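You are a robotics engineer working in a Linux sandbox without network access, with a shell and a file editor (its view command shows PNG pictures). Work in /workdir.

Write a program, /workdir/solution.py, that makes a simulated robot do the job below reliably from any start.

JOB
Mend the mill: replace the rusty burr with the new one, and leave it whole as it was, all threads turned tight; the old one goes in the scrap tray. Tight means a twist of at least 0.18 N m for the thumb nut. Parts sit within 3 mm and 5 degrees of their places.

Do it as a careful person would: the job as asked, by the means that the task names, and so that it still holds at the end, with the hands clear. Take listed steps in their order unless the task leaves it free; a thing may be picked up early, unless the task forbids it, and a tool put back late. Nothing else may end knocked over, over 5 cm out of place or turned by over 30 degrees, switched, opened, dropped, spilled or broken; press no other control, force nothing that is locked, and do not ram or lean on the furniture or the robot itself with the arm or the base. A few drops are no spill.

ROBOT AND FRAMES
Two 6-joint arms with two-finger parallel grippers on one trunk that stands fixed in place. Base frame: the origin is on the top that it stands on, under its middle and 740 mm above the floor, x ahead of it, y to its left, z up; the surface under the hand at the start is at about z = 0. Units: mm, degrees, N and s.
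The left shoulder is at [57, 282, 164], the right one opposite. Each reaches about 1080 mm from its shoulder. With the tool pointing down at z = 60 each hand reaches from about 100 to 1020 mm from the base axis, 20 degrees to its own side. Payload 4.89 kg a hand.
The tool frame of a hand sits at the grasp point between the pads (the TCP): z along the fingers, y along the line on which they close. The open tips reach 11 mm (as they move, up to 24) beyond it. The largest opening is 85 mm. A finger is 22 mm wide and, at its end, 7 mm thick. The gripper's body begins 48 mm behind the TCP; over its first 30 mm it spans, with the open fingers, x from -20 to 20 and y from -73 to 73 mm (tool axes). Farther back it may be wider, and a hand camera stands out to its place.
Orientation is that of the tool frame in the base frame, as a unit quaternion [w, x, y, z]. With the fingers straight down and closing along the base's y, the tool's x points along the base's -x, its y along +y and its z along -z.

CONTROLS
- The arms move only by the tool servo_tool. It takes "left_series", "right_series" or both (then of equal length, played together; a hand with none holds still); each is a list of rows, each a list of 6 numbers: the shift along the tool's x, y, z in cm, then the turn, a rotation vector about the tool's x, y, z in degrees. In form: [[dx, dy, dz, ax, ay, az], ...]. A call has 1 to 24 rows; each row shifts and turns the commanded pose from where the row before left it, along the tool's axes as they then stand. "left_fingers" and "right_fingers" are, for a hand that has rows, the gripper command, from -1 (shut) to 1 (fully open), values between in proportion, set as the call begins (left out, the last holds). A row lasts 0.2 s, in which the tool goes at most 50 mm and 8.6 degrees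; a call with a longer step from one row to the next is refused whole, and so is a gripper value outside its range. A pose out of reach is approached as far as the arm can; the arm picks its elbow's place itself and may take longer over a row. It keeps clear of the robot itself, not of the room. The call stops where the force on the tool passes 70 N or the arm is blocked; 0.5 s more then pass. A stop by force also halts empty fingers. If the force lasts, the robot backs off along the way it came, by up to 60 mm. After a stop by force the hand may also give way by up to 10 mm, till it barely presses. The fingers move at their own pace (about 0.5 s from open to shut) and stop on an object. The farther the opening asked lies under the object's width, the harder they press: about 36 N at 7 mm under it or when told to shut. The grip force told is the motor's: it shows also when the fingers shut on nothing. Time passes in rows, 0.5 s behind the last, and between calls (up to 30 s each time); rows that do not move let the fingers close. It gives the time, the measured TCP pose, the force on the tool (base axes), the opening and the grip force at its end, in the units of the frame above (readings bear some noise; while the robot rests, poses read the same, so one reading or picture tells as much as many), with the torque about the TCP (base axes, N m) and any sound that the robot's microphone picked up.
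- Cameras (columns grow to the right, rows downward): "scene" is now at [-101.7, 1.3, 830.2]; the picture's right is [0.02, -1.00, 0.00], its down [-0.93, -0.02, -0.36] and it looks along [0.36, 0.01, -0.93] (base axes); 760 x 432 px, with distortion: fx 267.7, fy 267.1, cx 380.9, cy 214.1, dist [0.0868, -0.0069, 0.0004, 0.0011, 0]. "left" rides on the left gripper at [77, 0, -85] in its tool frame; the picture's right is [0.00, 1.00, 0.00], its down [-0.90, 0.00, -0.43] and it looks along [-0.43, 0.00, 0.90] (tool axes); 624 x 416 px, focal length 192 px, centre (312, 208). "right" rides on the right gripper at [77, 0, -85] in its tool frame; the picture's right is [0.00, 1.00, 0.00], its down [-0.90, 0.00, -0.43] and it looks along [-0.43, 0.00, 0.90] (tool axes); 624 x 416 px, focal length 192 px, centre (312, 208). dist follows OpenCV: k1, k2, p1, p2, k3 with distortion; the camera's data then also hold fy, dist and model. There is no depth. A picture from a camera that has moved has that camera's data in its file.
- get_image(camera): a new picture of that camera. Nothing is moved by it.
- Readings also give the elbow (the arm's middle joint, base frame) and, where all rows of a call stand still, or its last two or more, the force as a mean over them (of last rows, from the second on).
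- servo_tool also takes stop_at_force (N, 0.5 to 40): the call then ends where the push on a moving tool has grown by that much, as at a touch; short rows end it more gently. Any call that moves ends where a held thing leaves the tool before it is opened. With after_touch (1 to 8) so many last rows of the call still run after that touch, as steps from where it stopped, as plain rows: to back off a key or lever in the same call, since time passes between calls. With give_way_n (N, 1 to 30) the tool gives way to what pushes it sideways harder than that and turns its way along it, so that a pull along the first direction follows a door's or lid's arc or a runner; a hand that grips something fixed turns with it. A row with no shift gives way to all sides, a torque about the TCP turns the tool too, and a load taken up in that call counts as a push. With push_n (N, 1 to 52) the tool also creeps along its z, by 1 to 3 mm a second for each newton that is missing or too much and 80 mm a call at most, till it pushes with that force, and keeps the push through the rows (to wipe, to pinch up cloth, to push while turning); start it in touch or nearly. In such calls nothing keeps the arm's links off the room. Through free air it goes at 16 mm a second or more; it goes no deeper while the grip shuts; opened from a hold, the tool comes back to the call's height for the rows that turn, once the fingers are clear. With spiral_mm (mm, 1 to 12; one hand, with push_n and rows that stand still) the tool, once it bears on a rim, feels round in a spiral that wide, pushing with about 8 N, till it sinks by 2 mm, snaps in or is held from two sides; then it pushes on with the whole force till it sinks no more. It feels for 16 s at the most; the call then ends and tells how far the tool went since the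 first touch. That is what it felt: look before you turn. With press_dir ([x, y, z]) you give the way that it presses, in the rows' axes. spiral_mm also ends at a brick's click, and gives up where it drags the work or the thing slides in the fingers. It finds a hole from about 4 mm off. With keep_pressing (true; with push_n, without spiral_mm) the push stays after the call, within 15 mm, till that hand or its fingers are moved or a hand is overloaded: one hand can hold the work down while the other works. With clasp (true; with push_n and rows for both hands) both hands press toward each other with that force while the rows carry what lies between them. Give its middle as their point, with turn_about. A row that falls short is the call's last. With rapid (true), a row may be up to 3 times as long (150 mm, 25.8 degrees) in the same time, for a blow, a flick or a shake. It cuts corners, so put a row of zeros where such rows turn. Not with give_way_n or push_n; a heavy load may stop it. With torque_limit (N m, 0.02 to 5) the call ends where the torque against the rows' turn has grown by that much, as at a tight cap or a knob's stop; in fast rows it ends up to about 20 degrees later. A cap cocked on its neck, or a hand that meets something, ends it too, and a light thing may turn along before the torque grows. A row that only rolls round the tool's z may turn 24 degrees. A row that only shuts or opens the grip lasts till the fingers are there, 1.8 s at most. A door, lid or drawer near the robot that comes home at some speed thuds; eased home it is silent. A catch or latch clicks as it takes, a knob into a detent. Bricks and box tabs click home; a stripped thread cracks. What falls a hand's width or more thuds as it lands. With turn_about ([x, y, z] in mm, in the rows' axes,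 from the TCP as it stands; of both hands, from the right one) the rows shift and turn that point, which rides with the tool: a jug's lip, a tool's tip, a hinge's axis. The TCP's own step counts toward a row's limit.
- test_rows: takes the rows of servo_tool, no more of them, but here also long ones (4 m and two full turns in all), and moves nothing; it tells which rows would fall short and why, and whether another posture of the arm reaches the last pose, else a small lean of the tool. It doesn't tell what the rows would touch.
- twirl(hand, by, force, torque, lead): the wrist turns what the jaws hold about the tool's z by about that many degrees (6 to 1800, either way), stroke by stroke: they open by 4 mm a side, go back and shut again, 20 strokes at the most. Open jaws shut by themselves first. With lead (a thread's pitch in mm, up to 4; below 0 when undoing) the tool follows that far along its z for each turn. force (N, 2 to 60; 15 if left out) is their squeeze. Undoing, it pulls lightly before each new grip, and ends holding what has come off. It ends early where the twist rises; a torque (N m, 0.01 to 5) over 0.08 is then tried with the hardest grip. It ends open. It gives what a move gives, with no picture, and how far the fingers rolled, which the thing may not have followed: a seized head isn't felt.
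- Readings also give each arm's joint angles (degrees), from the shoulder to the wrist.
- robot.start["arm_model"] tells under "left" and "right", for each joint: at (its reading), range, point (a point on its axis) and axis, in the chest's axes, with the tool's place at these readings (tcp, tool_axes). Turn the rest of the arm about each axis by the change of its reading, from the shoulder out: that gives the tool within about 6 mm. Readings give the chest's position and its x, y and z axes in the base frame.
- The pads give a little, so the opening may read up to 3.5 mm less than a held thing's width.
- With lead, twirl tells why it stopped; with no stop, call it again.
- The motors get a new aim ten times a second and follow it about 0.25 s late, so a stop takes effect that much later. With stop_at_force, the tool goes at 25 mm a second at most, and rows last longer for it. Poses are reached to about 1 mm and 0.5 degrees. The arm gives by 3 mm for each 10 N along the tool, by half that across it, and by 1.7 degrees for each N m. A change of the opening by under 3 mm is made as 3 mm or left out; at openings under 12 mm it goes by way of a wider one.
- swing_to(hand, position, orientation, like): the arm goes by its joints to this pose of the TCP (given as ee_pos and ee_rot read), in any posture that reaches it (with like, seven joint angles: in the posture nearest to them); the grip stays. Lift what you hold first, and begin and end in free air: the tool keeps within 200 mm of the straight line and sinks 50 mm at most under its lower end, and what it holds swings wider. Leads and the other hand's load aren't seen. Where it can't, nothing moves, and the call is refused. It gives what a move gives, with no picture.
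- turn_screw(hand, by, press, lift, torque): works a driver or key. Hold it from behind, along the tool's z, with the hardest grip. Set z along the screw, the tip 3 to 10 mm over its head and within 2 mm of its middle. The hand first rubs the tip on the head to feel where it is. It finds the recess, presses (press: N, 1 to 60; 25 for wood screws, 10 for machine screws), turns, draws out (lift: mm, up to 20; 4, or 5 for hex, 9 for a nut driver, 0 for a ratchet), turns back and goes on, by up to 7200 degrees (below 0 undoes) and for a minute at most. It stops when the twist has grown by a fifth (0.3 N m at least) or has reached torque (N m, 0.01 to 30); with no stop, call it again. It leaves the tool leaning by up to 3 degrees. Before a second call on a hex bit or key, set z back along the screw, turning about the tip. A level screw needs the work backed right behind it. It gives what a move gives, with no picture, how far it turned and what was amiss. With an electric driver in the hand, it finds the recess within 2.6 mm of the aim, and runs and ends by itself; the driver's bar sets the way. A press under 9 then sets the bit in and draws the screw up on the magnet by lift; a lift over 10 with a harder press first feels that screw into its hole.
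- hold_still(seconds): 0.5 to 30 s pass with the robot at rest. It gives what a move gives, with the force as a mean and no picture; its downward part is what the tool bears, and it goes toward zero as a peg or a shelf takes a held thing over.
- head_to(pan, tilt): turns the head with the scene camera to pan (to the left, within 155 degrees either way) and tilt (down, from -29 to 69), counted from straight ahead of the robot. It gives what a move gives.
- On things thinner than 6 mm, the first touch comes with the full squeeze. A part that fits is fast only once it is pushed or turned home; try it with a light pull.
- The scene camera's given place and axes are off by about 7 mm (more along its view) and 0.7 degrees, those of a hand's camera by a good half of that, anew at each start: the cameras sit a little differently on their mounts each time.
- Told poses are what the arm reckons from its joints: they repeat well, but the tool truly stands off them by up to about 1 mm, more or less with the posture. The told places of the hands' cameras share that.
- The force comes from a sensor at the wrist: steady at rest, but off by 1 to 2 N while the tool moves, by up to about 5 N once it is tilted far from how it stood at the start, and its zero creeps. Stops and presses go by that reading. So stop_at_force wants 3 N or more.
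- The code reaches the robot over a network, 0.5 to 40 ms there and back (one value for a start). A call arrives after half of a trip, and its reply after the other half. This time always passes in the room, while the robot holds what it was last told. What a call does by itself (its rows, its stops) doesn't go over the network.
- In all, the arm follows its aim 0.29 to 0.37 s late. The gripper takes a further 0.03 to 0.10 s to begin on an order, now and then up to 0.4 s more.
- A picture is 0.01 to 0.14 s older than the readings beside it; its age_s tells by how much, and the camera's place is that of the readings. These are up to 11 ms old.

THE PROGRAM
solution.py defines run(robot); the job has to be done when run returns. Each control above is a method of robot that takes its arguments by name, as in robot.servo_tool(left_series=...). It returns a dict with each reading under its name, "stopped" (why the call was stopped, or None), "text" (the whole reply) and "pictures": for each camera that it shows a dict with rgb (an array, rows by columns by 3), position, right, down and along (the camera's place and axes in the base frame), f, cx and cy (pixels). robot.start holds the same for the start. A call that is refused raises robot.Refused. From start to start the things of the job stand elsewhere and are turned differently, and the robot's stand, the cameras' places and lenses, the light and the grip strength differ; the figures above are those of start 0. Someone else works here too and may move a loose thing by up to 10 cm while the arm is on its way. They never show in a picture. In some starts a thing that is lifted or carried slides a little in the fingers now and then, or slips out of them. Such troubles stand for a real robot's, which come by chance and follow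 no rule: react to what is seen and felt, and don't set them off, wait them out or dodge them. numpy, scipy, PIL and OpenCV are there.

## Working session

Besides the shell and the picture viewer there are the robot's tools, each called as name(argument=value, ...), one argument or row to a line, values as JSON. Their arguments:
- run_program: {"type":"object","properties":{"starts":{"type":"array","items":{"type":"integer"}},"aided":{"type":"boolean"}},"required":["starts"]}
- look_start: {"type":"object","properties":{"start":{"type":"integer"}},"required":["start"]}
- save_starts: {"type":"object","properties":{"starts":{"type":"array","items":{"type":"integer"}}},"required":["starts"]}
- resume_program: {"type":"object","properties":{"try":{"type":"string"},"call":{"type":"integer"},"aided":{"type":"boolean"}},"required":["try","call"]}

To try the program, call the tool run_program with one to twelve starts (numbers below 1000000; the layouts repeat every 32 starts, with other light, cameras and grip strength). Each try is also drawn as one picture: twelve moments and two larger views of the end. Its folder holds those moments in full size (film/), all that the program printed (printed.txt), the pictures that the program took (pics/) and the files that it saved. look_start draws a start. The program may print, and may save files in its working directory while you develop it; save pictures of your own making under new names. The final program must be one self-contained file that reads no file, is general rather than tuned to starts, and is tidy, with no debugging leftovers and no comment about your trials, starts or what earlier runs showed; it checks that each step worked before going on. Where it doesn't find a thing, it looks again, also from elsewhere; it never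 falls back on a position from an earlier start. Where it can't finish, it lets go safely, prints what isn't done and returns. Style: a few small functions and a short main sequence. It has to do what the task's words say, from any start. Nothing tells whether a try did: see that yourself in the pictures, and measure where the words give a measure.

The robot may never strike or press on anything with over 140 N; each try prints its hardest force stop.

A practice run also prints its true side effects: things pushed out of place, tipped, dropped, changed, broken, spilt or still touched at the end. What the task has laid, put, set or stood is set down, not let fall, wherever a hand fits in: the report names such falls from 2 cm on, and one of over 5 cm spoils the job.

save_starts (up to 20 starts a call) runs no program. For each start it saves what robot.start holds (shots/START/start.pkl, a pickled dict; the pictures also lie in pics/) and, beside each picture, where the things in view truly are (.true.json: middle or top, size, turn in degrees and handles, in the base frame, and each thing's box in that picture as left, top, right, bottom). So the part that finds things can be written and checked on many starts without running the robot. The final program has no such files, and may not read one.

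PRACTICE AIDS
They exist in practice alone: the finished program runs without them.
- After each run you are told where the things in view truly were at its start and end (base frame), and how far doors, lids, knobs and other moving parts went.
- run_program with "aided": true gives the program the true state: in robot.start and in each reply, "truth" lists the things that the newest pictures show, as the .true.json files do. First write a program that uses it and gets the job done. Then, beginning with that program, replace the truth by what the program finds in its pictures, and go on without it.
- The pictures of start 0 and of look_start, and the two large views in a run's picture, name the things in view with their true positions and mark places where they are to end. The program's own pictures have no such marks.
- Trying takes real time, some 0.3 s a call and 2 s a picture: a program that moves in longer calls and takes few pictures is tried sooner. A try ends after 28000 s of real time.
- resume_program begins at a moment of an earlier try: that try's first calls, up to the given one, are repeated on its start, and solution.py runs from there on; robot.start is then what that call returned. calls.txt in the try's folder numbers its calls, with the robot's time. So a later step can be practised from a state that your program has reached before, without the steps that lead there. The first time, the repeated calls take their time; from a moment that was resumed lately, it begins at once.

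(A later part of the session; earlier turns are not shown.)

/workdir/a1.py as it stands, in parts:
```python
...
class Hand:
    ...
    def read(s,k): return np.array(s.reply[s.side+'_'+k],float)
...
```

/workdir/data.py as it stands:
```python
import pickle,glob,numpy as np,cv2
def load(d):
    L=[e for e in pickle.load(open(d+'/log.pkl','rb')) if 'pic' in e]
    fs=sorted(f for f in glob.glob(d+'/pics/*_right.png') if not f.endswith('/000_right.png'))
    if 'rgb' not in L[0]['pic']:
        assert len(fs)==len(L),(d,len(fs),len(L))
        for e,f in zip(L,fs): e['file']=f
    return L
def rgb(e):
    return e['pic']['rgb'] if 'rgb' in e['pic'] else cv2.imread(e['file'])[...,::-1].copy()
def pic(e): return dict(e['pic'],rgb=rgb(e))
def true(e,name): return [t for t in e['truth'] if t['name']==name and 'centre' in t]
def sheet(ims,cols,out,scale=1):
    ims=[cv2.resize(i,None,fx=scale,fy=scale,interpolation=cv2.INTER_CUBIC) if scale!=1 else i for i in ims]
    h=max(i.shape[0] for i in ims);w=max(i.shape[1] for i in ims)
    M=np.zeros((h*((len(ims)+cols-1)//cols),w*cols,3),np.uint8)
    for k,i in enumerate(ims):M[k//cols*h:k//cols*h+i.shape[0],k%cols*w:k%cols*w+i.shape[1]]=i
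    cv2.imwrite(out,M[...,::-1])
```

```bash
cd /workdir; cat src/2_vision.py; cat vt.py; cat /tmp/t2.py
```

```text
# ---------------------------------------------------------------- pictures

# Expected errors of a pose (x, y, z and turns about them) when it is fitted to pictures.
FLAT = (5, 5, 0.02, 0.005, 0.005, 5)
FREE = (5, 5, 5, 5, 5, 5)
DIRECTIONS = 12


def chroma(rgb):
    logs = np.log(cv2.GaussianBlur(rgb, (0, 0), 0.6) + 8)
    return np.dstack([logs[..., 0] - logs[..., 1], logs[..., 1] - logs[..., 2], logs.max(2)])


def salience(slope, level):
    """How surely a change of colour at this brightness is an edge, from 0 to 1."""
    return slope ** 2 / (slope ** 2 + (0.1 * (level + 60)) ** 2)


class Lens:
    """What is learnt about the hand camera: the error of its mount, and the table's colour in it."""

    def __init__(self, picture):
        colours = chroma(picture["rgb"].astype(np.float32))[20:220, 150:470].reshape(-1, 3)
        lit = (colours[:, 2] > np.median(colours[:, 2])) & (colours[:, 0] < np.percentile(colours[:, 0], 60))
        self.table, self.correction = np.median(colours[lit], axis=0), np.eye(4)


class View:
    """A picture of the hand camera, with maps of its colours and edge directions."""

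    def __init__(self, picture, lens, tool, opening):
        self.lens, self.tool, self.gripper = lens, tool, gripper_shape(opening)
        self.rgb = picture["rgb"].astype(np.float32)
        self.focus, self.centre = picture["f"], np.array([picture["cx"], picture["cy"]]) - 0.5
        self.size = np.array(self.rgb.shape[1::-1])
        axes = Rotation.from_matrix(np.array([picture["right"], picture["down"], picture["along"]]).T)
        self.told = frame(picture["position"], rotation=axes.as_matrix())
        colours = chroma(self.rgb) - lens.table
        inside = [np.minimum(colours - low, high - colours) * [12, 12, 4] + 0.5 for low, high in COLOURS.values()]
        self.colours = np.clip(np.min(inside, axis=3), 0, 1).astype(np.float16)
        soft = cv2.GaussianBlur(self.rgb, (0, 0), 0.6)
        dx, dy = cv2.Sobel(soft, -1, 1, 0, scale=0.2), cv2.Sobel(soft, -1, 0, 1, scale=0.2)
        slope = np.hypot(norm(dx, axis=2), norm(dy, axis=2))
        double = np.arctan2(2 * (dx * dy).sum(2), (dx * dx - dy * dy).sum(2))
        strength = salience(slope, norm(soft, axis=2)) * (slope >= 0.6 * cv2.dilate(slope, np.ones((3, 3))))
        maps = [strength * (0.5 + 0.5 * np.cos(double - 2 * np.pi * k / DIRECTIONS)) ** 6 for k in range(DIRECTIONS)]
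        self.edges = np.array([cv2.GaussianBlur(cv2.dilate(m, np.ones((2, 2))), (0, 0), 0.8) for m in maps], np.float16)

    def camera(self):
        return self.told @ self.lens.correction

    def project(self, points):
        local = apply(inv(self.camera()).astype(points.dtype), points)
        return local[..., :2] * (self.focus / np.maximum(local[..., 2:], 1.0)) + self.centre.astype(points.dtype)

    def sample(self, maps, layer, points):
        pixels = (self.project(points) + 0.5).astype(np.int32)
        column, row = np.clip(pixels[..., 0], 0, self.size[0] - 1), np.clip(pixels[..., 1], 0, self.size[1] - 1)
        return maps.ravel().take((layer * self.size[1] + row) * self.size[0] + column).astype(np.float32)

    def clear(self, points, others=()):
        """Which points lie in the picture, hidden neither by the gripper nor by other things."""
        pixels, eye = self.project(points), self.camera()[:3, 3]
        clear = ((pixels > 3) & (pixels < self.size - 4)).all(1)
        nearer = points + 2 * unit(eye - points)
        for shape, pose in [(self.gripper, self.tool), *others]:
            back = inv(pose)
            clear[clear] = ~shape.hides(apply(back, eye), apply(back, nearer[clear]), 0.7)
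        return clear

    def outline(self, shape, pose, others=(), most=1000):
        """The edge samples that should show: their numbers, places, pixels and normals in the picture."""
        index = shape.seen_edges(apply(inv(pose), self.camera()[:3, 3]))
        index = index[::len(index) // most + 1]
        index = index[self.clear(apply(pose, shape.points[index]), others)]
        points = apply(pose, shape.points[index])
        pixels = self.project(points)
        along = self.project(points + shape.tangents[index] @ pose[:3, :3].T) - pixels
        return index, points, pixels, unit(along)[:, ::-1] * [1, -1]

    def edge_offsets(self, pixels, normals, reach):
        """How far along each normal the nearest clear edge lies, and how clear it is."""
        steps = np.arange(-reach - 1.5, reach + 1.6, 0.5)
        profile = 0
        for shift in (-0.8, 0, 0.8):
            at = (pixels + shift * normals[:, ::-1] * [1, -1])[:, None] + steps[:, None] * normals[:, None]
            profile = profile + cv2.remap(self.rgb, at.astype(np.float32), None, cv2.INTER_CUBIC) / 3
        slope = norm(profile[:, 3:] - profile[:, :-3], axis=2)
        level = norm(profile[:, 3:] + profile[:, :-3], axis=2)[:, 1:-1] / 2
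        before, peak, after = slope[:, :-2], slope[:, 1:-1], slope[:, 2:]
        place = steps[2:-3] + 0.25 + np.clip(0.25 * (after - before) / np.maximum(2 * peak - before - after, 1e-6), -1, 1)
        strength = np.where((peak >= before) & (peak > after), salience(peak, level), 0)
        best = np.arange(len(pixels)), (strength * np.exp(-0.5 * (place / reach) ** 2)).argmax(1)
        return place[best], strength[best]

    def equations(self, shape, pose, others, reach):
        """Weighted edge offsets, and how they depend on a step of the thing and on one of the camera."""
        index, points, pixels, normals = self.outline(shape, pose, others)
        if not len(index):
            return np.zeros((0, 13))
        offsets, strength = self.edge_offsets(pixels, normals, reach)
        rates = np.stack([((self.project(points + step) - pixels) * normals).sum(1) / 0.01 for step in np.eye(3) * 0.01], 1)
        camera = self.camera()
        turning = [np.radians(np.cross(points - origin[:3, 3], rates)) for origin in (pose, camera)]
        rows = np.c_[rates, turning[0], -rates @ camera[:3, :3], -turning[1] @ camera[:3, :3], offsets]
        return rows * (np.sqrt(strength) / (1 + (offsets / (0.35 * reach)) ** 2))[:, None]


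def fit(shape, pose, views, others=(), errors=FLAT, reaches=(3, 2, 1.5, 1.5), prior=None):
    """Refines a pose so that the shape's edges lie on those of the pictures."""
    prior, stiffness = pose if prior is None else prior, 1 / np.square(errors)
    for reach in reaches:
        rows = np.vstack([view.equations(shape, pose, others, reach) for view in views])
        rates = rows[:, :6]
        wanted = rates.T @ rows[:, 12] + stiffness * offset(pose, prior)
        pose = nudged(pose, np.linalg.solve(rates.T @ rates + np.diag(stiffness), wanted))
    return pose


def match(shape, pose, views, others=()):
    """How well edges and colours bear out a pose, from 0 to 1."""
    edges, colours, expected = [np.zeros(4)], [np.zeros(1)], 0
    for view in views:
        index, _, pixels, normals = view.outline(shape, pose, others)
        if len(index):
            offsets, strength = view.edge_offsets(pixels, normals, 1.5)
            edges.append(strength * np.exp(-0.5 * (offsets / 0.6) ** 2))
            index = index[shape.colour[index] >= 0]
            colours.append(view.sample(view.colours, shape.colour[index], apply(pose, shape.inner[index])))
    return np.concatenate(edges).mean() * min(1.0, 0.3 + np.concatenate(colours).mean())


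def sweep(shape, poses, views, others, reach, step):
    """Shifts each pose over a level grid, and gives the best shift of each, the likeliest first."""
    line = np.arange(-(reach // step), reach // step + 1) * step
    shifts = np.stack(np.meshgrid(line, line, 0), -1).reshape(-1, 1, 3).astype(np.float32)
    found = []
    for pose in poses:
        edges, colours = [np.zeros((len(shifts), 4))], [np.zeros((len(shifts), 1))]
        for view in views:
            index, points, _, normals = view.outline(shape, pose, others, 90)
            direction = np.round(np.arctan2(normals[:, 1], normals[:, 0]) / np.pi * DIRECTIONS).astype(int) % DIRECTIONS
            edges.append(view.sample(view.edges, direction, points.astype(np.float32) + shifts))
            index = index[shape.colour[index] >= 0][::3]
            inner = apply(pose, shape.inner[index]).astype(np.float32)
            colours.append(view.sample(view.colours, shape.colour[index], inner + shifts))
        scores = np.hstack(edges).mean(1) * np.minimum(1, 0.3 + np.hstack(colours).mean(1))
        found.append((scores.max(), frame(shifts[scores.argmax(), 0]) @ pose))
    return [pose for _, pose in sorted(found, key=lambda item: -item[0])]


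def best_fit(shape, poses, views, others=(), errors=FLAT):
    fitted = [fit(shape, pose, views, others, errors) for pose in poses]
    return max(((match(shape, pose, views, others), pose) for pose in fitted), key=lambda item: item[0])


def calibrate(lens, shapes, views, poses):
    """Finds the error of the camera's mount from views of one assembly, each with its apparent pose."""
    lateral = np.vstack([np.c_[np.eye(2), -view.camera()[:2, :3] @ inv(view.told)[:3, :3] @ view.tool[:3, :2]] for view in views])
    solution = np.linalg.lstsq(lateral, np.concatenate([pose[:2, 3] for pose in poses]), rcond=None)[0]
    lens.correction = frame(inv(views[0].told)[:3, :3] @ views[0].tool[:3, :2] @ solution[2:])
    yaw = heading(poses[0]) + np.median([offset(poses[0], pose)[5] for pose in poses])
    pose = frame((*solution[:2], 0), yaw)
    stiffness = 1 / np.square([*FLAT, 4, 4, 4, 0.4, 0.4, 0.4])
    for reach in (5, 5, 4, 4, 3, 3, 2, 2, 1.5, 1.5, 1.5):
        placed = [(shape, pose @ seat) for shape, seat in shapes]
        rows = np.vstack([view.equations(*placed[i], placed[:i] + placed[i + 1:], reach) for view in views for i in (0, 1)])
        rates = rows[:, :12]
        wanted = rates.T @ rows[:, 12] - stiffness * np.r_[np.zeros(6), offset(np.eye(4), lens.correction)]
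        step = np.linalg.solve(rates.T @ rates + np.diag(stiffness), wanted)
        pose, lens.correction = nudged(pose, step[:6] * [1, 1, 0, 0, 0, 1]), nudged(lens.correction, step[6:])
    return pose
import pickle,glob,time,sys
exec(open('/workdir/src/1_geometry.py').read()+open('/workdir/src/2_vision.py').read())
from data import load,pic,rgb,true,sheet
SH={'mill body':BODY,'red hopper':HOPPER,'thumb nut':NUT,'new burr':burr_shape('steel'),'rusty burr':burr_shape('rust'),'mill crank':CRANK,'maple block':BLOCK,'scrap tray':TRAY,'cone shaft':SHAFT}
CEN={'cone shaft':(0,0,112.5),'mill body':(0,0,57.5),'red hopper':(0,0,21),'thumb nut':(0,0,10),'new burr':(0,0,11),'rusty burr':(0,0,11),'mill crank':(37.5,0,18),'maple block':(0,0,10),'scrap tray':(0,0,14)}
def tpose(t):
    R=frame(yaw=t['yaw'])@turn(y=t['tilt'] if t['name']=='mill crank' and t['tilt']<6 else 0)
    P=frame(t['centre'])@R@frame(-np.array(CEN[t['name']],float))
    if t['tilt']==0:P[2,3]=t['foot_top_z'][0]
    if t['name']=='cone shaft':P[2,3]=0
    return P
def view(e,lens): return View(pic(e),lens,frame(e['p'],rotation=e['R']),e['w'])
def draw(v,items,crop=(162,40,462,340),s=3,gain=1.5):
    l,t,r,b=crop
    im=cv2.resize((255*(v.rgb[t:b,l:r]/255)**(1/gain)).astype(np.uint8),None,fx=s,fy=s,interpolation=cv2.INTER_CUBIC)
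    for i,(sh,P) in enumerate(items):
        for p in v.outline(sh,P,items[:i]+items[i+1:])[2]:
            q=(p-[l,t]+.5)*s-.5
            if 0<=q[0]<im.shape[1]-1 and 0<=q[1]<im.shape[0]-1: cv2.circle(im,(int(q[0]*16),int(q[1]*16)),12,(0,255,0),-1,cv2.LINE_AA,4)
    return im
np.set_printoptions(suppress=True,linewidth=200)
exec(open('/workdir/vt.py').read())
st=pickle.load(open('bundle.pkl','rb'));out={}
ASM=[(BODY,np.eye(4)),(HOPPER,frame((0,0,100))),(CRANK,frame((0,0,147.4))@turn(y=3)),(NUT,frame((66,0,104))),(NUT,frame((-66,0,104)))]
for d in sorted(glob.glob('runs/019_*')):
    t0=time.time();L=load(d);lens=Lens(pic(L[1]));V=[view(e,lens) for e in L[2:6]];t1=time.time()
    T=tpose(true(L[2],'mill body')[0]);G=nudged(T,np.r_[np.random.uniform(-6,6,2),0,0,0,np.random.uniform(-3,3)])
    ps=[]
    for v in V:
        c=sweep(HOPPER,[G@frame((0,0,100),y) for y in(-6,-3,0,3,6)],[v],[],16,1.5)
        s,P=best_fit(HOPPER,c[:1],[v]);ps.append(lifted(P,-100))
    P=calibrate(lens,ASM,V,ps);out[d]=lens.correction
    v=V[3];B=v.told@st['cam'][d];q=apply(v.tool,np.array([0,0,15.]));q2=apply(v.tool,np.array([0,0,60.]))
    er=lambda q:(inv(v.tool)[:3,:3]@(apply(v.camera()@inv(B),q)-q)).round(2)
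    pl=[(s,P@k) for s,k in ASM]
    print(d[-7:],offset(np.eye(4),lens.correction).round(2),'err',er(q),er(q2),'mill',offset(T,P)[[0,1,5]].round(1),[round(float(match(*pl[i],V,pl[:i]+pl[i+1:])),2) for i in range(5)],'%.1f %.1f'%(t1-t0,time.time()-t1))
pickle.dump(out,open('cal.pkl','wb'))
```

```bash
cd /workdir; cat a1.py; cat data.py
```

```text
import numpy as np, cv2, pickle
from scipy.spatial.transform import Rotation as Rot
STILL=[[0.]*6]
TRAVEL=220
def down(yaw): return Rot.from_euler('z',yaw,degrees=True).as_matrix()@np.diag([-1.,1,-1])
def yaw_of(R): return (np.degrees(np.arctan2(R[0,1]*-1,R[1,1]))+120)%360-120
def unit(a): return np.array([np.cos(np.radians(a)),np.sin(np.radians(a))])
LOG=[]
class Hand:
    def __init__(s,robot,side):
        s.robot,s.side,s.reply=robot,side,robot.start;s.aim=s.pose();s.n=0
    def read(s,k): return np.array(s.reply[s.side+'_'+k],float)
    def pose(s): return s.read('ee_pos'),Rot.from_quat(np.roll(s.read('ee_rot'),-1)).as_matrix()
    def play(s,rows,opening=None,**k):
        k[s.side+'_series']=[[float(v) for v in r] for r in rows]
        if opening is not None:k[s.side+'_fingers']=float(np.clip(opening/42.5-1,-1,1))
        r=s.reply=s.robot.servo_tool(**k)
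        p,R=s.aim;p0=p
        for row in rows:
            p=p+R@np.array(row[:3])*10;R=R@Rot.from_rotvec(row[3:],degrees=True).as_matrix()
        s.aim=(p,R)
        if r['stopped'] and "row's line" in r['stopped'] and np.linalg.norm(p-p0)>0:
            d=(p-p0)/np.linalg.norm(p-p0);s.aim=(p0+d*(d@(s.pose()[0]-p0)),R)
        elif r['stopped'] or 'out of reach' in r['text'] or np.linalg.norm(s.pose()[0]-p)>3 or 'push_n' in k: s.aim=s.pose()
        ex=[l for l in r['text'].split('\n') if not l.startswith(('t:','left_','right_','chest','head pan','right joints','left joints'))]
        LOG.append(dict(tag='move',t=r['t'],p=s.pose()[0],yaw=yaw_of(s.pose()[1]),F=s.read('force'),M=s.read('moment'),w=float(s.read('width')),ex=ex,stopped=r['stopped']))
        return r
    def rows(s,p,R,step=40):
        p0,R0=s.aim;y0,y1=yaw_of(R0),yaw_of(R)
        l0=down(y0).T@R0;rv=Rot.from_matrix(l0.T@down(y1).T@R).as_rotvec()
        n=max(1,int(np.ceil(max(np.linalg.norm(p-p0)/step,(abs(y1-y0)+np.degrees(np.linalg.norm(rv)))/8.4))))
        Rs=[down(y0+(y1-y0)*i/n)@l0@Rot.from_rotvec(rv*i/n).as_matrix() for i in range(n+1)]
        return [[*(a.T@(p-p0)/n/10),*Rot.from_matrix(a.T@b).as_rotvec(degrees=True)] for a,b in zip(Rs,Rs[1:])]
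    def move(s,p,yaw=None,opening=None,step=40,settle=1,**k):
        rows=s.rows(np.array(p,float),s.aim[1] if yaw is None else down(yaw),step)+STILL*settle
        for i in range(0,len(rows),24):
            r=s.play(rows[i:i+24],opening,**k)
            if r['stopped']:break
        return r
    def height(s,z,**k): return s.move([*s.aim[0][:2],z],**k)
    def grip(s,w): s.play(STILL*2,w);return float(s.read('width'))
    def look(s,tag):
        r=s.robot.get_image(camera=s.side);p,R=s.pose();s.n+=1
        pic=r['pictures'][s.side]
        LOG.append(dict(tag=tag,t=s.reply['t'],n=s.n,pic={k:v for k,v in pic.items() if k!='rgb'},p=p,R=R,w=float(s.read('width')),truth=r.get('truth')))
        for t in r['truth']:
            if 'centre' in t and t['name']!='thumb nut':KNOWN[t['name']]=t
        return r
KNOWN={}
def roll(deg):
    n=int(np.ceil(abs(deg)/23.9));return [[0,0,0,0,0,-deg/n]]*n
def origin(r,name,near):
    ts=[t for t in r['truth'] if t['name']==name and 'centre' in t] or ([KNOWN[name]] if name in KNOWN else [])
    if not ts:return None
    out=[]
    for t in ts:
        c=np.array(t['centre'][:2],float)
        if name=='mill crank':c=c-37.7*unit(t['yaw'])
        out.append((c,t['yaw'],t))
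    return min(out,key=lambda o:np.linalg.norm(o[0]-near))
GX,GY=np.meshgrid(np.arange(0,520,5.),np.arange(-400,520,5.),indexing='ij')
def table_map(pic):
    l=np.log(cv2.GaussianBlur(pic['rgb'].astype(np.float32),(0,0),.7)+4)
    a=l[...,2]-l[...,0];v=l[...,1];roi=(slice(20,220),slice(150,470))
    a0=np.percentile(a[roi],60);v0=np.percentile(v[roi],70)
    m=((a>a0-.25)&(a<a0+.22)&(v>v0-1.05)).astype(np.uint8);m[235:]=0
    d=np.stack([GX,GY,0*GX],-1)-np.array(pic['position']);z=d@np.array(pic['along'])
    u=pic['cx']+pic['f']*(d@np.array(pic['right']))/z;w=pic['cy']+pic['f']*(d@np.array(pic['down']))/z
    return (cv2.remap(m,u.astype(np.float32),w.astype(np.float32),cv2.INTER_NEAREST)>0)&(z>0)
def box_mask(c,yaw,hx,hy):
    u=unit(yaw);dx,dy=GX-c[0],GY-c[1]
    return (abs(dx*u[0]+dy*u[1])<hx)&(abs(dy*u[0]-dx*u[1])<hy)
FOOT={'red hopper':[(0,0,35),(35,0,28),(-35,0,28),(66,0,16),(-66,0,16),(0,46,16),(0,-46,16)],
      'mill crank':[(0,0,18),(40,0,16),(75,0,16),(0,28,16),(0,-28,16)],
      'thumb nut':[(0,0,18),(0,28,16),(0,-28,16)]}
BODY=[(0,40,40),(0,-40,40),(77,0,40)]
def park_spot(free,tall,name,C,th):
    D=[cv2.distanceTransform(m.astype(np.uint8),cv2.DIST_L2,5)*5 for m in (free,~tall)]
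    best=None
    for yaw in (th,0,45,90,135):
        ex,ey=-unit(yaw),unit(yaw+90);cl=np.full(GX.shape,25.)
        for d,discs in zip(D,(FOOT[name],BODY)):
            for x,y,r in discs:
                o=(x*ex+y*ey)/5
                cl=np.minimum(cl,cv2.warpAffine(d,np.float32([[1,0,-o[1]],[0,1,-o[0]]]),d.shape[::-1])-r)
        ok=(np.hypot(GX-60,GY+420)>275)&(np.hypot(GX-60,GY-420)>270)&(GX<410)&(GX>110)
        sc=np.where(ok,cl-.04*np.hypot(GX-C[0],GY-C[1])-.01*abs(yaw-th),-1e9);i=np.unravel_index(sc.argmax(),sc.shape)
        if best is None or sc[i]>best[0]:best=(sc[i],np.array([GX[i],GY[i]]),yaw,cl[i])
    _,p,yaw,cl=best
    for x,y,r in FOOT[name]:
        if y==0:q=p-x*unit(yaw);free&=np.hypot(GX-q[0],GY-q[1])>r
    print('spot',name,p,round(yaw),round(cl))
    return p,yaw
SPEC={'mill crank':(25.6,42,23.2,360),'thumb nut':(32,42,25.6,0),'red hopper':(38.3,78,60.1,180),'rusty burr':(37,64,46.1,90),'new burr':(37,64,46.1,90)}
class Fail(Exception):pass
def pick(h,name,xy,yaw,z0):
    gz,op,w,sym=SPEC[name]
    h.height(TRAVEL,settle=0);h.move([*xy,TRAVEL],yaw,op)
    hover=max(z0+gz+50,190 if z0>60 else 0)
    h.look('far '+name);h.height(min(hover,TRAVEL))
    for k in range(3):
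        o=origin(h.look('pre '+name),name,xy)
        if o is None:raise Fail('no '+name)
        d=np.linalg.norm(o[0]-xy)
        if sym: yaw=yaw+(o[1]+180-yaw+sym/2)%sym-sym/2
        if d>2.5:print('MOVED',name,xy.round(1),o[0].round(1),o[2]['yaw'],o[2]['tilt'],h.reply['t'])
        if d>1:xy=o[0]
        h.move([*xy,h.aim[0][2]],yaw)
        if d<4:break
    h.height(z0+gz+12,step=25,settle=0);h.look('low '+name);h.height(z0+gz,step=6,stop_at_force=8)
    got=h.grip(0)
    if abs(got-w)>3:raise Fail('grip %s %.1f'%(name,got))
    h.look('grip '+name)
    return yaw
def lift(h,name):
    h.height(h.aim[0][2]+15,step=8,settle=0);h.height(TRAVEL,step=30);h.look('held '+name);check(h,name)
def check(h,name):
    if abs(h.read('width')-SPEC[name][2])>3:h.look('lost');raise Fail('lost %s at %.1f'%(name,h.reply['t']))
def put(h,name,xy,yaw,z0,force=5,release=True):
    gz,op,w,sym=SPEC[name]
    h.move([*xy,TRAVEL],yaw);h.look('carry '+name);check(h,name)
    h.height(z0+gz+(25 if z0>20 or name=='thumb nut' else 40),step=25);h.look('over '+name);check(h,name)
    h.height(z0+gz-3,step=4,stop_at_force=force,settle=0)
    print('put',name,'dz %.1f'%(h.pose()[0][2]-z0-gz),h.read('force'),h.reply['t'])
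    h.look('down '+name)
    if release:h.grip(op);h.height(h.aim[0][2]+45,step=15);h.look('left '+name)
def undo(h,lo=-80,hi=210):
    h.grip(36);h.move(h.aim[0],lo)
    for k in range(12):
        h.grip(0);f0=h.read('mean force')
        h.play(roll(hi-lo)+([[0,0,-.2,0,0,0]]+STILL*3 if k>4 else []))
        if k>4:
            f1=h.read('mean force')
            if f1[2]-f0[2]>-2:
                h.play([[0,0,-.2,0,0,0]]+STILL*3);f1=h.read('mean force')
                if f1[2]-f0[2]>-2:print('off after',k+1);return
                h.play([[0,0,.2,0,0,0]])
        h.play(STILL+roll(lo-hi)+[[0,0,(.2 if k>4 else 0)-(hi-lo)/3600,0,0,0]],36)
    raise Fail('undo')
def doup(h,lo=-80,hi=210):
    total=0
    for k in range(12):
        y=yaw_of(h.aim[1]);h.grip(0)
        r=h.play(roll(lo-y),torque_limit=.1);total+=y-yaw_of(h.pose()[1])
        if r['stopped']:break
        h.play(STILL+roll(hi-lo)+[[0,0,(y-lo)/3600,0,0,0]],36)
    h.grip(36);h.move([*h.aim[0][:2],136],120);m0=h.read('moment')[2];h.grip(0)
    for k in range(20):
        h.play(roll(-4)+STILL)
        if h.read('moment')[2]-m0>.26:break
    print('tight',round(total),k,h.read('moment')[2]-m0)
    h.grip(42);h.height(190);h.look('tight')
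def job(robot):
    h=Hand(robot,'right');l=Hand(robot,'left')
    p=h.aim[0];h.move([min(p[0],290),p[1],max(p[2],300)],0,settle=0)
    h.move([330,-170,300],0);r1=h.look('side')
    p=l.aim[0];l.move([min(p[0],300),p[1],max(p[2],400)],0,settle=0);l.move([230,235,620])
    h.move([240,60,340]);r2=h.look('over')
    free=table_map(r1['pictures']['right'])|table_map(r2['pictures']['right'])
    C,psi,_=origin(r2,'mill body',0);th=psi+180
    for yaw,z in((200,240),(120,215),(20,240),(th,215)):
        h.move([*C,z],yaw);r=h.look('mill');free|=table_map(r['pictures']['right'])
    def mill():
        c,y,_=origin({'truth':[]},'mill body',0);return c,y
    C,psi=mill();th=psi+180
    b=KNOWN.get('maple block',KNOWN['new burr'])
    free&=~box_mask(C,psi,97,62)&~box_mask([0,0],0,60,55)
    tall=~free&~box_mask(b['centre'],b['yaw'],75,62)&(GY>-270)
    tall=cv2.morphologyEx(tall.astype(np.uint8),cv2.MORPH_OPEN,np.ones((5,5),np.uint8))>0
    f0=free.copy()
    spots=[park_spot(free,tall,n,C,th) for n in('red hopper','mill crank','thumb nut','thumb nut')]
    cv2.imwrite('free.png',np.dstack([f0,free,tall])[::-1,::-1].astype(np.uint8)*255)
    pick(h,'mill crank',C,th,147.4);lift(h,'mill crank');put(h,'mill crank',*spots[1],0)
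    for s,spot in zip((1,-1),spots[2:]):
        C,psi=mill()
        pick(h,'thumb nut',C+s*66*unit(psi),th if s>0 else th-180 if th>90 else th+130,104);undo(h);lift(h,'thumb nut');put(h,'thumb nut',*spot,0)
    C,psi=mill();pick(h,'red hopper',C,th,100);lift(h,'red hopper');put(h,'red hopper',*spots[0],0)
    C,psi=mill();pick(h,'rusty burr',C,th,78);lift(h,'rusty burr')
    h.move([220,200,260],180);h.look('tray');t=KNOWN['scrap tray']
    put(h,'rusty burr',np.array(t['centre'][:2]),(t['yaw']-100)%90+100,4)
    b=KNOWN['new burr'];y=pick(h,'new burr',np.array(b['centre'][:2]),(b['yaw']-45)%90+45,20);lift(h,'new burr')
    C,psi=mill();th=psi+180;h.move([*C,TRAVEL],th);h.look('carry new burr');C,psi=mill();th=psi+180;put(h,'new burr',C,th,78,6)
    pick(h,'red hopper',*spots[0],0);lift(h,'red hopper');C,psi=mill();put(h,'red hopper',C,psi+180,100,6)
    for s,spot in zip((1,-1),spots[2:]):
        pick(h,'thumb nut',*spot,0);lift(h,'thumb nut');C,psi=mill()
        put(h,'thumb nut',C+s*66*unit(psi),th if s>0 else 200,110,5,False);doup(h)
    pick(h,'mill crank',*spots[1],0);lift(h,'mill crank');C,psi=mill();put(h,'mill crank',C,psi+180,147.4,12)
    h.height(260);h.look('end')
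def run(robot):
    try:job(robot)
    except Fail as e:print('FAIL',e)
    finally:pickle.dump(LOG,open('log.pkl','wb'))
import pickle,glob,numpy as np,cv2
def load(d):
    L=[e for e in pickle.load(open(d+'/log.pkl','rb')) if 'pic' in e]
    fs=sorted(f for f in glob.glob(d+'/pics/*_right.png') if not f.endswith('/000_right.png'))
    if 'rgb' not in L[0]['pic']:
        assert len(fs)==len(L),(d,len(fs),len(L))
        for e,f in zip(L,fs): e['file']=f
    return L
def rgb(e):
    return e['pic']['rgb'] if 'rgb' in e['pic'] else cv2.imread(e['file'])[...,::-1].copy()
def pic(e): return dict(e['pic'],rgb=rgb(e))
def true(e,name): return [t for t in e['truth'] if t['name']==name and 'centre' in t]
def sheet(ims,cols,out,scale=1):
    ims=[cv2.resize(i,None,fx=scale,fy=scale,interpolation=cv2.INTER_CUBIC) if scale!=1 else i for i in ims]
    h=max(i.shape[0] for i in ims);w=max(i.shape[1] for i in ims)
    M=np.zeros((h*((len(ims)+cols-1)//cols),w*cols,3),np.uint8)
    for k,i in enumerate(ims):M[k//cols*h:k//cols*h+i.shape[0],k%cols*w:k%cols*w+i.shape[1]]=i
    cv2.imwrite(out,M[...,::-1])
```

```bash
cd /workdir; cat > /tmp/s1.py <<'E'
exec(open('/workdir/vt.py').read())
L=load('runs/019_start4')
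print([(i,e['tag']) for i,e in enumerate(L)])
for t in L[1]['truth']: print(t)
ims=[(255*(rgb(L[i])/255)**(1/1.3)).astype(np.uint8) for i in (0,1,2,3,4,5)]
sheet(ims,3,'/tmp/a.png')
E
python3 /tmp/s1.py; ls runs | tail -30; cat runs/019_start4/printed.txt
```

```text
[(0, 'side'), (1, 'over'), (2, 'mill'), (3, 'mill'), (4, 'mill'), (5, 'mill'), (6, 'far mill crank'), (7, 'pre mill crank'), (8, 'low mill crank'), (9, 'grip mill crank'), (10, 'held mill crank'), (11, 'carry mill crank'), (12, 'over mill crank'), (13, 'down mill crank'), (14, 'left mill crank'), (15, 'far thumb nut'), (16, 'pre thumb nut'), (17, 'low thumb nut'), (18, 'grip thumb nut'), (19, 'held thumb nut'), (20, 'carry thumb nut'), (21, 'over thumb nut'), (22, 'down thumb nut'), (23, 'left thumb nut'), (24, 'far thumb nut'), (25, 'pre thumb nut'), (26, 'low thumb nut'), (27, 'grip thumb nut'), (28, 'held thumb nut'), (29, 'carry thumb nut'), (30, 'over thumb nut'), (31, 'down thumb nut'), (32, 'left thumb nut'), (33, 'far red hopper'), (34, 'pre red hopper'), (35, 'low red hopper'), (36, 'grip red hopper'), (37, 'held red hopper'), (38, 'carry red hopper'), (39, 'over red hopper'), (40, 'down red hopper'), (41, 'left red hopper'), (42, 'far rusty burr'), (43, 'pre rusty burr'), (44, 'low rusty burr'), (45, 'grip rusty burr'), (46, 'held rusty burr'), (47, 'tray'), (48, 'carry rusty burr'), (49, 'over rusty burr'), (50, 'down rusty burr'), (51, 'left rusty burr'), (52, 'far new burr'), (53, 'pre new burr'), (54, 'low new burr'), (55, 'grip new burr'), (56, 'held new burr'), (57, 'carry new burr'), (58, 'carry new burr'), (59, 'over new burr'), (60, 'down new burr'), (61, 'left new burr'), (62, 'far red hopper'), (63, 'pre red hopper'), (64, 'low red hopper'), (65, 'grip red hopper'), (66, 'held red hopper'),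 (67, 'carry red hopper'), (68, 'over red hopper'), (69, 'down red hopper'), (70, 'left red hopper'), (71, 'far thumb nut'), (72, 'pre thumb nut'), (73, 'low thumb nut'), (74, 'grip thumb nut'), (75, 'held thumb nut'), (76, 'carry thumb nut'), (77, 'over thumb nut'), (78, 'down thumb nut'), (79, 'tight'), (80, 'far thumb nut'), (81, 'pre thumb nut'), (82, 'low thumb nut'), (83, 'grip thumb nut'), (84, 'held thumb nut'), (85, 'carry thumb nut'), (86, 'over thumb nut'), (87, 'down thumb nut'), (88, 'tight'), (89, 'far mill crank'), (90, 'pre mill crank'), (91, 'low mill crank'), (92, 'grip mill crank'), (93, 'held mill crank'), (94, 'carry mill crank'), (95, 'over mill crank'), (96, 'down mill crank'), (97, 'left mill crank'), (98, 'end')]
{'name': 'mill body', 'centre': [210.0, 41.0, 58.0], 'size': [190.0, 120.0, 115.0], 'yaw': -76.0, 'tilt': 0, 'foot_top_z': [0.0, 115.0]}
{'name': 'new burr', 'centre': [232.0, -178.0, 31.0], 'size': [46.0, 46.0, 22.0], 'yaw': -113.0, 'tilt': 0, 'foot_top_z': [20.0, 42.0]}
{'name': 'cone shaft', 'centre': [210.0, 40.0, 113.0], 'size': [26.0, 26.0, 99.0], 'yaw': -76.0, 'tilt': 1, 'foot_top_z': [63.0, 162.0]}
{'name': 'red hopper', 'centre': [210.0, 41.0, 121.0], 'size': [156.0, 60.0, 42.0], 'yaw': -76.0, 'tilt': 0, 'foot_top_z': [100.0, 142.0]}
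{'name': 'mill crank', 'centre': [219.0, 3.0, 164.0], 'size': [99.0, 24.0, 36.0], 'yaw': -76.0, 'tilt': 3, 'foot_top_z': [143.0, 184.0]}
{'name': 'thumb nut', 'centre': [194.0, 105.0, 114.0], 'size': [26.0, 26.0, 20.0], 'yaw': -76.0, 'tilt': 0, 'foot_top_z': [104.0, 124.0]}
{'name': 'thumb nut', 'centre': [226.0, -23.0, 114.0], 'size': [26.0, 26.0, 20.0], 'yaw': -76.0, 'tilt': 0, 'foot_top_z': [104.0, 124.0]}
{'name': 'rusty burr', 'centre': [210.0, 41.0, 89.0], 'size': [46.0, 46.0, 22.0], 'yaw': -76.0, 'tilt': 0, 'foot_top_z': [78.0, 100.0]}
{'name': 'scrap tray', 'top': [259.0, 241.0, 4.0], 'size': [114.0, 94.0], 'yaw': 178.0}
{'name': 'leaflet', 'centre': [468.0, 158.0, 133.0], 'size': [420.0, 193.0, 265.0], 'yaw': -83.0, 'tilt': 0, 'foot_top_z': [0.0, 265.0]}
{'name': 'scrap tray', 'centre': [259.0, 241.0, 14.0], 'size': [120.0, 100.0, 28.0], 'yaw': 178.0, 'tilt': 0, 'foot_top_z': [0.0, 28.0]}
{'name': 'maple block', 'centre': [232.0, -178.0, 10.0], 'size': [100.0, 75.0, 20.0], 'yaw': -113.0, 'tilt': 0, 'foot_top_z': [0.0, 20.0]}
011_start0
012_start0
013_start0
014_start0
015_start0
016_start0
017_start1
017_start11
017_start19
017_start3
018_start1
018_start11
018_start13
018_start16
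018_start19
018_start23
018_start28
018_start6
019_start10
019_start12
019_start14
019_start15
019_start17
019_start18
019_start2
019_start4
019_start5
019_start7
019_start8
019_start9
spot red hopper [ 120. -125.] 90 25
spot mill crank [ 310. -100.] 104 25
spot thumb nut [ 405. -120.] 90 25
spot thumb nut [ 325. -230.] 104 25
put mill crank dz -0.3 [-0.1 -1.7  0.8] 41.8
off after 8
put thumb nut dz -0.2 [0.5 0.  0.1] 137.0
off after 8
put thumb nut dz -0.2 [ 0.7 -0.5  0.2] 232.3
put red hopper dz -0.1 [ 0.2 -0.9 -2.3] 254.2
put rusty burr dz 0.0 [ 0.5 -1.  -1.7] 278.7
put new burr dz 0.4 [-0.1  0.  -2.1] 303.5
put red hopper dz 1.1 [ 0.9 -1.2 -2.2] 325.0
put thumb nut dz 0.4 [ 0.5 -1.1 -0.1] 346.2
tight 2173 6 0.28
put thumb nut dz 3.0 [ 0.2 -0.9 -0.3] 455.7
tight 2452 0 0.29
put mill crank dz -0.1 [-0.8  1.6  5.6] 556.2
```

View /tmp/a.png

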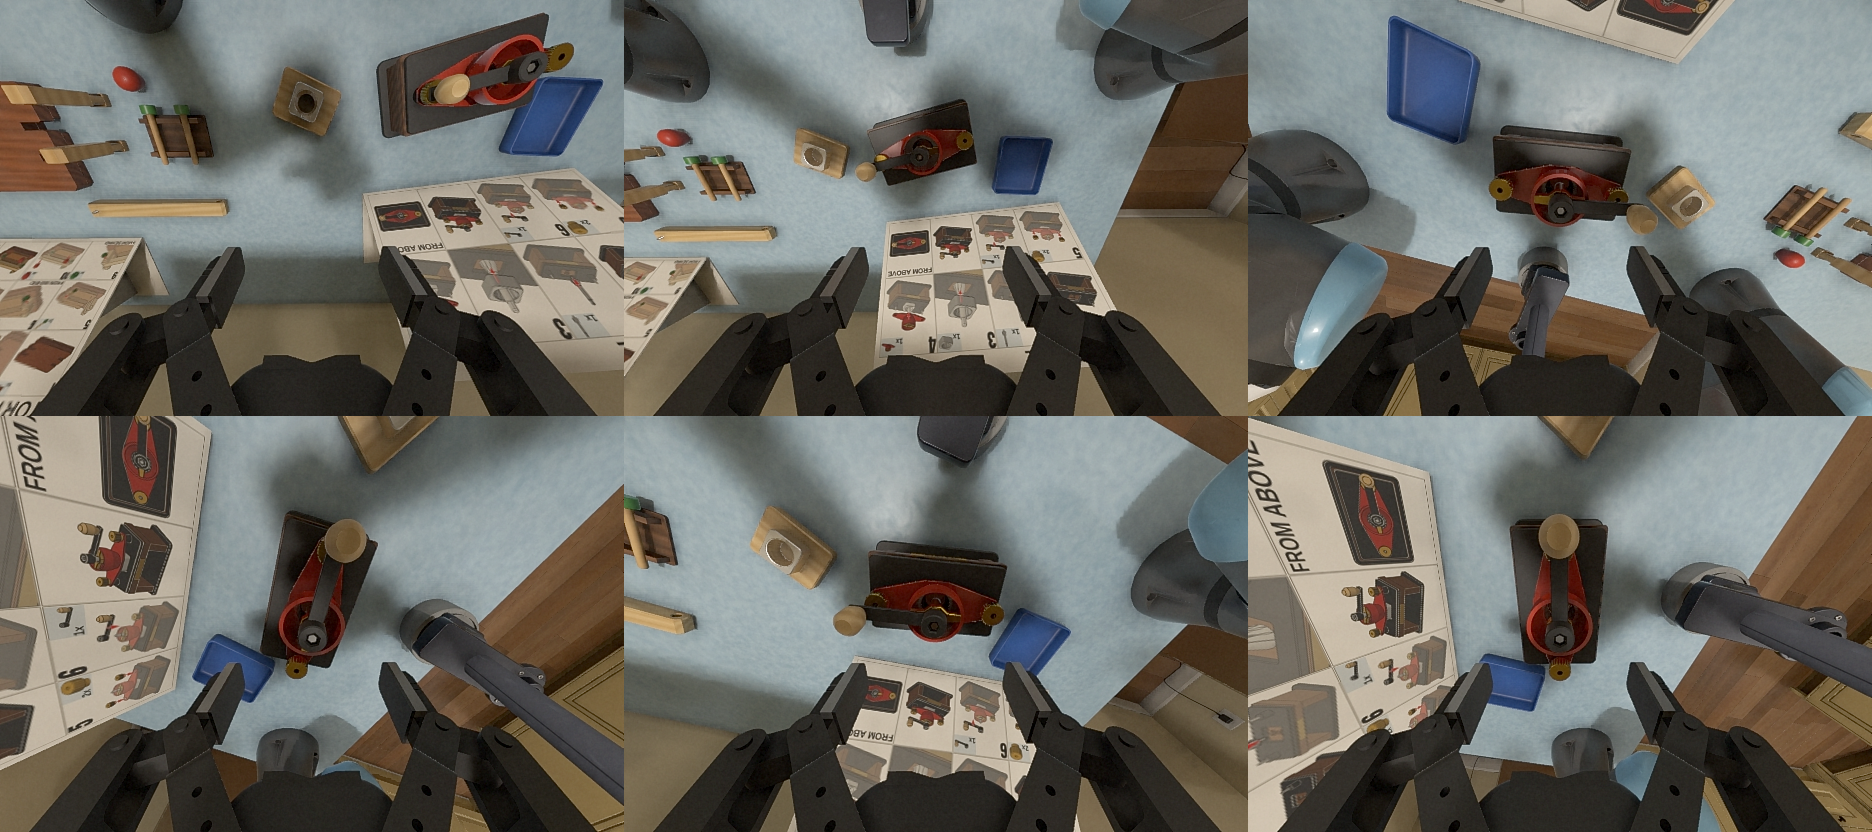

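```bash
cd /workdir; cat > /tmp/s2.py <<'E'
import pickle,glob,numpy as np
np.set_printoptions(suppress=True,precision=1,linewidth=200)
for f in sorted(glob.glob('shots/*/start.pkl')):
    s=pickle.load(open(f,'rb'));p=s['pictures']['right'];print(f.split('/')[1],p['rgb'].shape[:2],round(p['f']),'dist' in p,end=' | ')
print();print(s['arm_model']['right']);print([k for k in s]);print(s['right_joint angles'],s['right_ee_pos'],s['right_elbow'])
E
python3 /tmp/s2.py; for s in 10 12 14 2 8 18; do echo == $s; tail -1 runs/019_start$s/printed.txt; python3 - <<E
import pickle,numpy as np
L=pickle.load(open('runs/019_start$s/log.pkl','rb'))
for e in [e for e in L if e['tag']=='move'][-4:]: print(e['t'],e['p'].round(0),round(e['yaw']),e['w'],e['stopped'])
for t in L[-1]['truth']:
    if t['name'] in ('thumb nut','mill crank','new burr','mill body','rusty burr') : print('  ',t['name'],t['centre'],t['yaw'],t['tilt'],t['foot_top_z'])
E
done
```

```text
0 (416, 624) 192 False | 1 (416, 624) 192 False | 10 (416, 624) 192 False | 11 (416, 624) 192 False | 12 (416, 624) 192 False | 13 (416, 624) 192 False | 14 (416, 624) 192 False | 15 (416, 624) 192 False | 16 (416, 624) 192 False | 17 (416, 624) 192 False | 18 (416, 624) 192 False | 19 (416, 624) 192 False | 2 (416, 624) 192 False | 20 (416, 624) 192 False | 21 (416, 624) 192 False | 22 (416, 624) 192 False | 23 (416, 624) 192 False | 24 (416, 624) 192 False | 25 (416, 624) 192 False | 26 (416, 624) 192 False | 27 (416, 624) 192 False | 28 (416, 624) 192 False | 29 (416, 624) 192 False | 3 (416, 624) 192 False | 30 (416, 624) 192 False | 31 (416, 624) 192 False | 4 (416, 624) 192 False | 5 (416, 624) 192 False | 6 (416, 624) 192 False | 7 (416, 624) 192 False | 8 (416, 624) 192 False | 9 (416, 624) 192 False | 
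{'at': [43.26, 11.33, 0.0, 67.69, 79.0, 89.96, 43.25], 'range': [[-170.0, 170.0], [-95.0, 112.0], [0.0, 0.0], [2.0, 164.0], [-66.0, 273.0], [-170.0, 170.0], [-175.0, 175.0]], 'point': [[60.0, -420.0, 0.0], [-34.6, -319.5, 0.0], [-34.6, -319.5, 0.0], [116.0, -357.7, 416.7], [396.3, -93.9, 491.4], [309.2, -1.4, 491.4], [382.0, 67.1, 391.4]], 'axis': [[0.0, 0.0, 1.0], [-0.6853, 0.7282, 0.0], [0.0, 0.0, 0.0], [-0.6853, 0.7282, 0.0], [0.6853, -0.7282, 0.0], [-0.7282, -0.6853, 0.0003], [-0.0006, 0.0002, -1.0]], 'slides': [False, False, False, False, False, False, False], 'tcp': [381.9, 67.1, 249.3], 'tool_axes': [[-1.0, -0.0003, 0.0006], [-0.0003, 1.0, 0.0002], [-0.0006, 0.0002, -1.0]]}
['stopped', 'text', 't', 'left_ee_pos', 'left_ee_rot', 'left_force', 'left_moment', 'left_width', 'left_grip_force', 'left_joint angles', 'left_elbow', 'right_ee_pos', 'right_ee_rot', 'right_force', 'right_moment', 'right_width', 'right_grip_force', 'right_joint angles', 'right_elbow', 'chest position', 'chest axes', 'head pan, tilt', 'pictures', 'arm_model']
[43.3, 11.3, 0.0, 67.7, 79.0, 90.0, 43.2] [381.8, 67.2, 413.3] [116.0, -358.2, 580.9]
== 10
FAIL lost new burr at 331.9
326.9 [ 225. -129.   71.] 65 46.1 None
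328.9 [ 225. -130.  219.] 65 46.1 None
330.7 [189.  53. 219.] 97 0.0 stopped in row 6 (right hand): the held thing left the tool; the commanded pose is now the measured one
331.9 [184.  80. 220.] 102 0.0 None
   mill body [184.0, 80.0, 58.0] -78.0 0 [0.0, 115.0]
   new burr [223.0, -42.0, 11.0] -106.0 180 [0.0, 22.0]
   mill crank [382.0, 308.0, 18.0] -90.0 0 [0.0, 36.0]
   thumb nut [362.0, 397.0, 10.0] -100.0 0 [0.0, 20.0]
   thumb nut [285.0, -255.0, 10.0] -88.0 0 [0.0, 20.0]
   rusty burr [232.0, 284.0, 15.0] 7.0 0 [4.0, 26.0]
== 12
FAIL lost mill crank at 618.9
614.9 [142. 110.  26.] -2 41.6 None
616.4 [142. 110.  26.] -2 23.2 None
617.4 [142. 110.  41.] -2 23.2 None
618.9 [143. 110. 181.] -2 0.0 stopped in row 5 (right hand): the held thing left the tool; the commanded pose is now the measured one
   mill body [268.0, 43.0, 58.0] -81.0 0 [0.0, 115.0]
   new burr [268.0, 43.0, 89.0] -81.0 0 [78.0, 100.0]
   mill crank [136.0, 84.0, 12.0] 163.0 90 [0.0, 24.0]
   thumb nut [258.0, 108.0, 114.0] 125.0 0 [104.0, 124.0]
   thumb nut [278.0, -22.0, 120.0] 117.0 0 [110.0, 130.0]
   rusty burr [254.0, 299.0, 15.0] -18.0 0 [4.0, 26.0]
== 14
FAIL lost thumb nut at 143.0
135.2 [264.  12. 220.] 210 25.2 None
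140.7 [ 327. -115.  220.] 9 25.2 None
141.8 [ 330. -120.  220.] 0 25.2 None
143.0 [ 330. -120.  157.] 0 0.0 stopped in row 3 (right hand): the held thing left the tool; the commanded pose is now the measured one
   mill body [257.0, 77.0, 58.0] -84.0 0 [0.0, 115.0]
   new burr [237.0, -152.0, 31.0] -117.0 0 [20.0, 42.0]
   mill crank [88.0, 115.0, 18.0] -179.0 0 [0.0, 36.0]
   thumb nut [250.0, 143.0, 114.0] -84.0 0 [104.0, 124.0]
   thumb nut [316.0, -129.0, 13.0] -53.0 90 [-2.0, 28.0]
   rusty burr [257.0, 77.0, 89.0] -84.0 0 [78.0, 100.0]
== 2
FAIL lost thumb nut at 352.2
347.9 [ 329. -216.   31.] 99 42.5 None
349.2 [ 329. -216.   31.] 99 25.3 None
350.3 [ 330. -215.   46.] 99 25.3 None
352.2 [ 329. -216.  219.] 99 0.0 stopped in row 7 (right hand): the held thing left the tool; the commanded pose is now the measured one
   mill body [237.0, 72.0, 58.0] -81.0 0 [0.0, 115.0]
   new burr [237.0, 72.0, 89.0] -81.0 0 [78.0, 100.0]
   mill crank [365.0, -117.0, 18.0] -90.0 0 [0.0, 36.0]
   thumb nut [405.0, -205.0, 10.0] 3.0 0 [0.0, 20.0]
   thumb nut [349.0, -208.0, 14.0] -72.0 96 [-5.0, 33.0]
   rusty burr [220.0, 310.0, 15.0] 3.0 0 [4.0, 26.0]
== 8
FAIL lost thumb nut at 456.0
451.9 [174.  23.  32.] 46 42.6 None
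453.2 [174.  23.  33.] 46 25.5 None
454.3 [174.  23.  47.] 46 25.5 None
456.0 [174.  23. 221.] 46 0.0 stopped in row 7 (right hand): the held thing left the tool; the commanded pose is now the measured one
   mill body [272.0, 157.0, 58.0] -91.0 0 [0.0, 115.0]
   new burr [272.0, 157.0, 89.0] -91.0 0 [78.0, 100.0]
   mill crank [109.0, 154.0, 18.0] 180.0 0 [0.0, 36.0]
   thumb nut [99.0, 50.0, 10.0] -132.0 180 [0.0, 20.0]
   thumb nut [271.0, 91.0, 114.0] -73.0 0 [104.0, 124.0]
   rusty burr [275.0, 372.0, 15.0] -69.0 0 [4.0, 26.0]
== 18
FAIL lost thumb nut at 232.5
228.7 [179.  66. 143.] 210 25.7 None
230.2 [179.  66. 144.] 210 25.7 None
231.3 [179.  66. 160.] 210 0.0 stopped in row 2 (right hand): the held thing left the tool; the commanded pose is now the measured one
232.5 [180.  66. 220.] 210 0.0 None
   mill body [208.0, 6.0, 58.0] -65.0 0 [0.0, 115.0]
   new burr [282.0, -211.0, 31.0] -73.0 0 [20.0, 42.0]
   mill crank [357.0, -131.0, 18.0] -45.0 0 [0.0, 36.0]
   thumb nut [180.0, 66.0, 120.0] 99.0 0 [110.0, 130.0]
   thumb nut [390.0, -214.0, 10.0] 0.0 0 [0.0, 20.0]
   rusty burr [208.0, 6.0, 89.0] -65.0 0 [78.0, 100.0]
```

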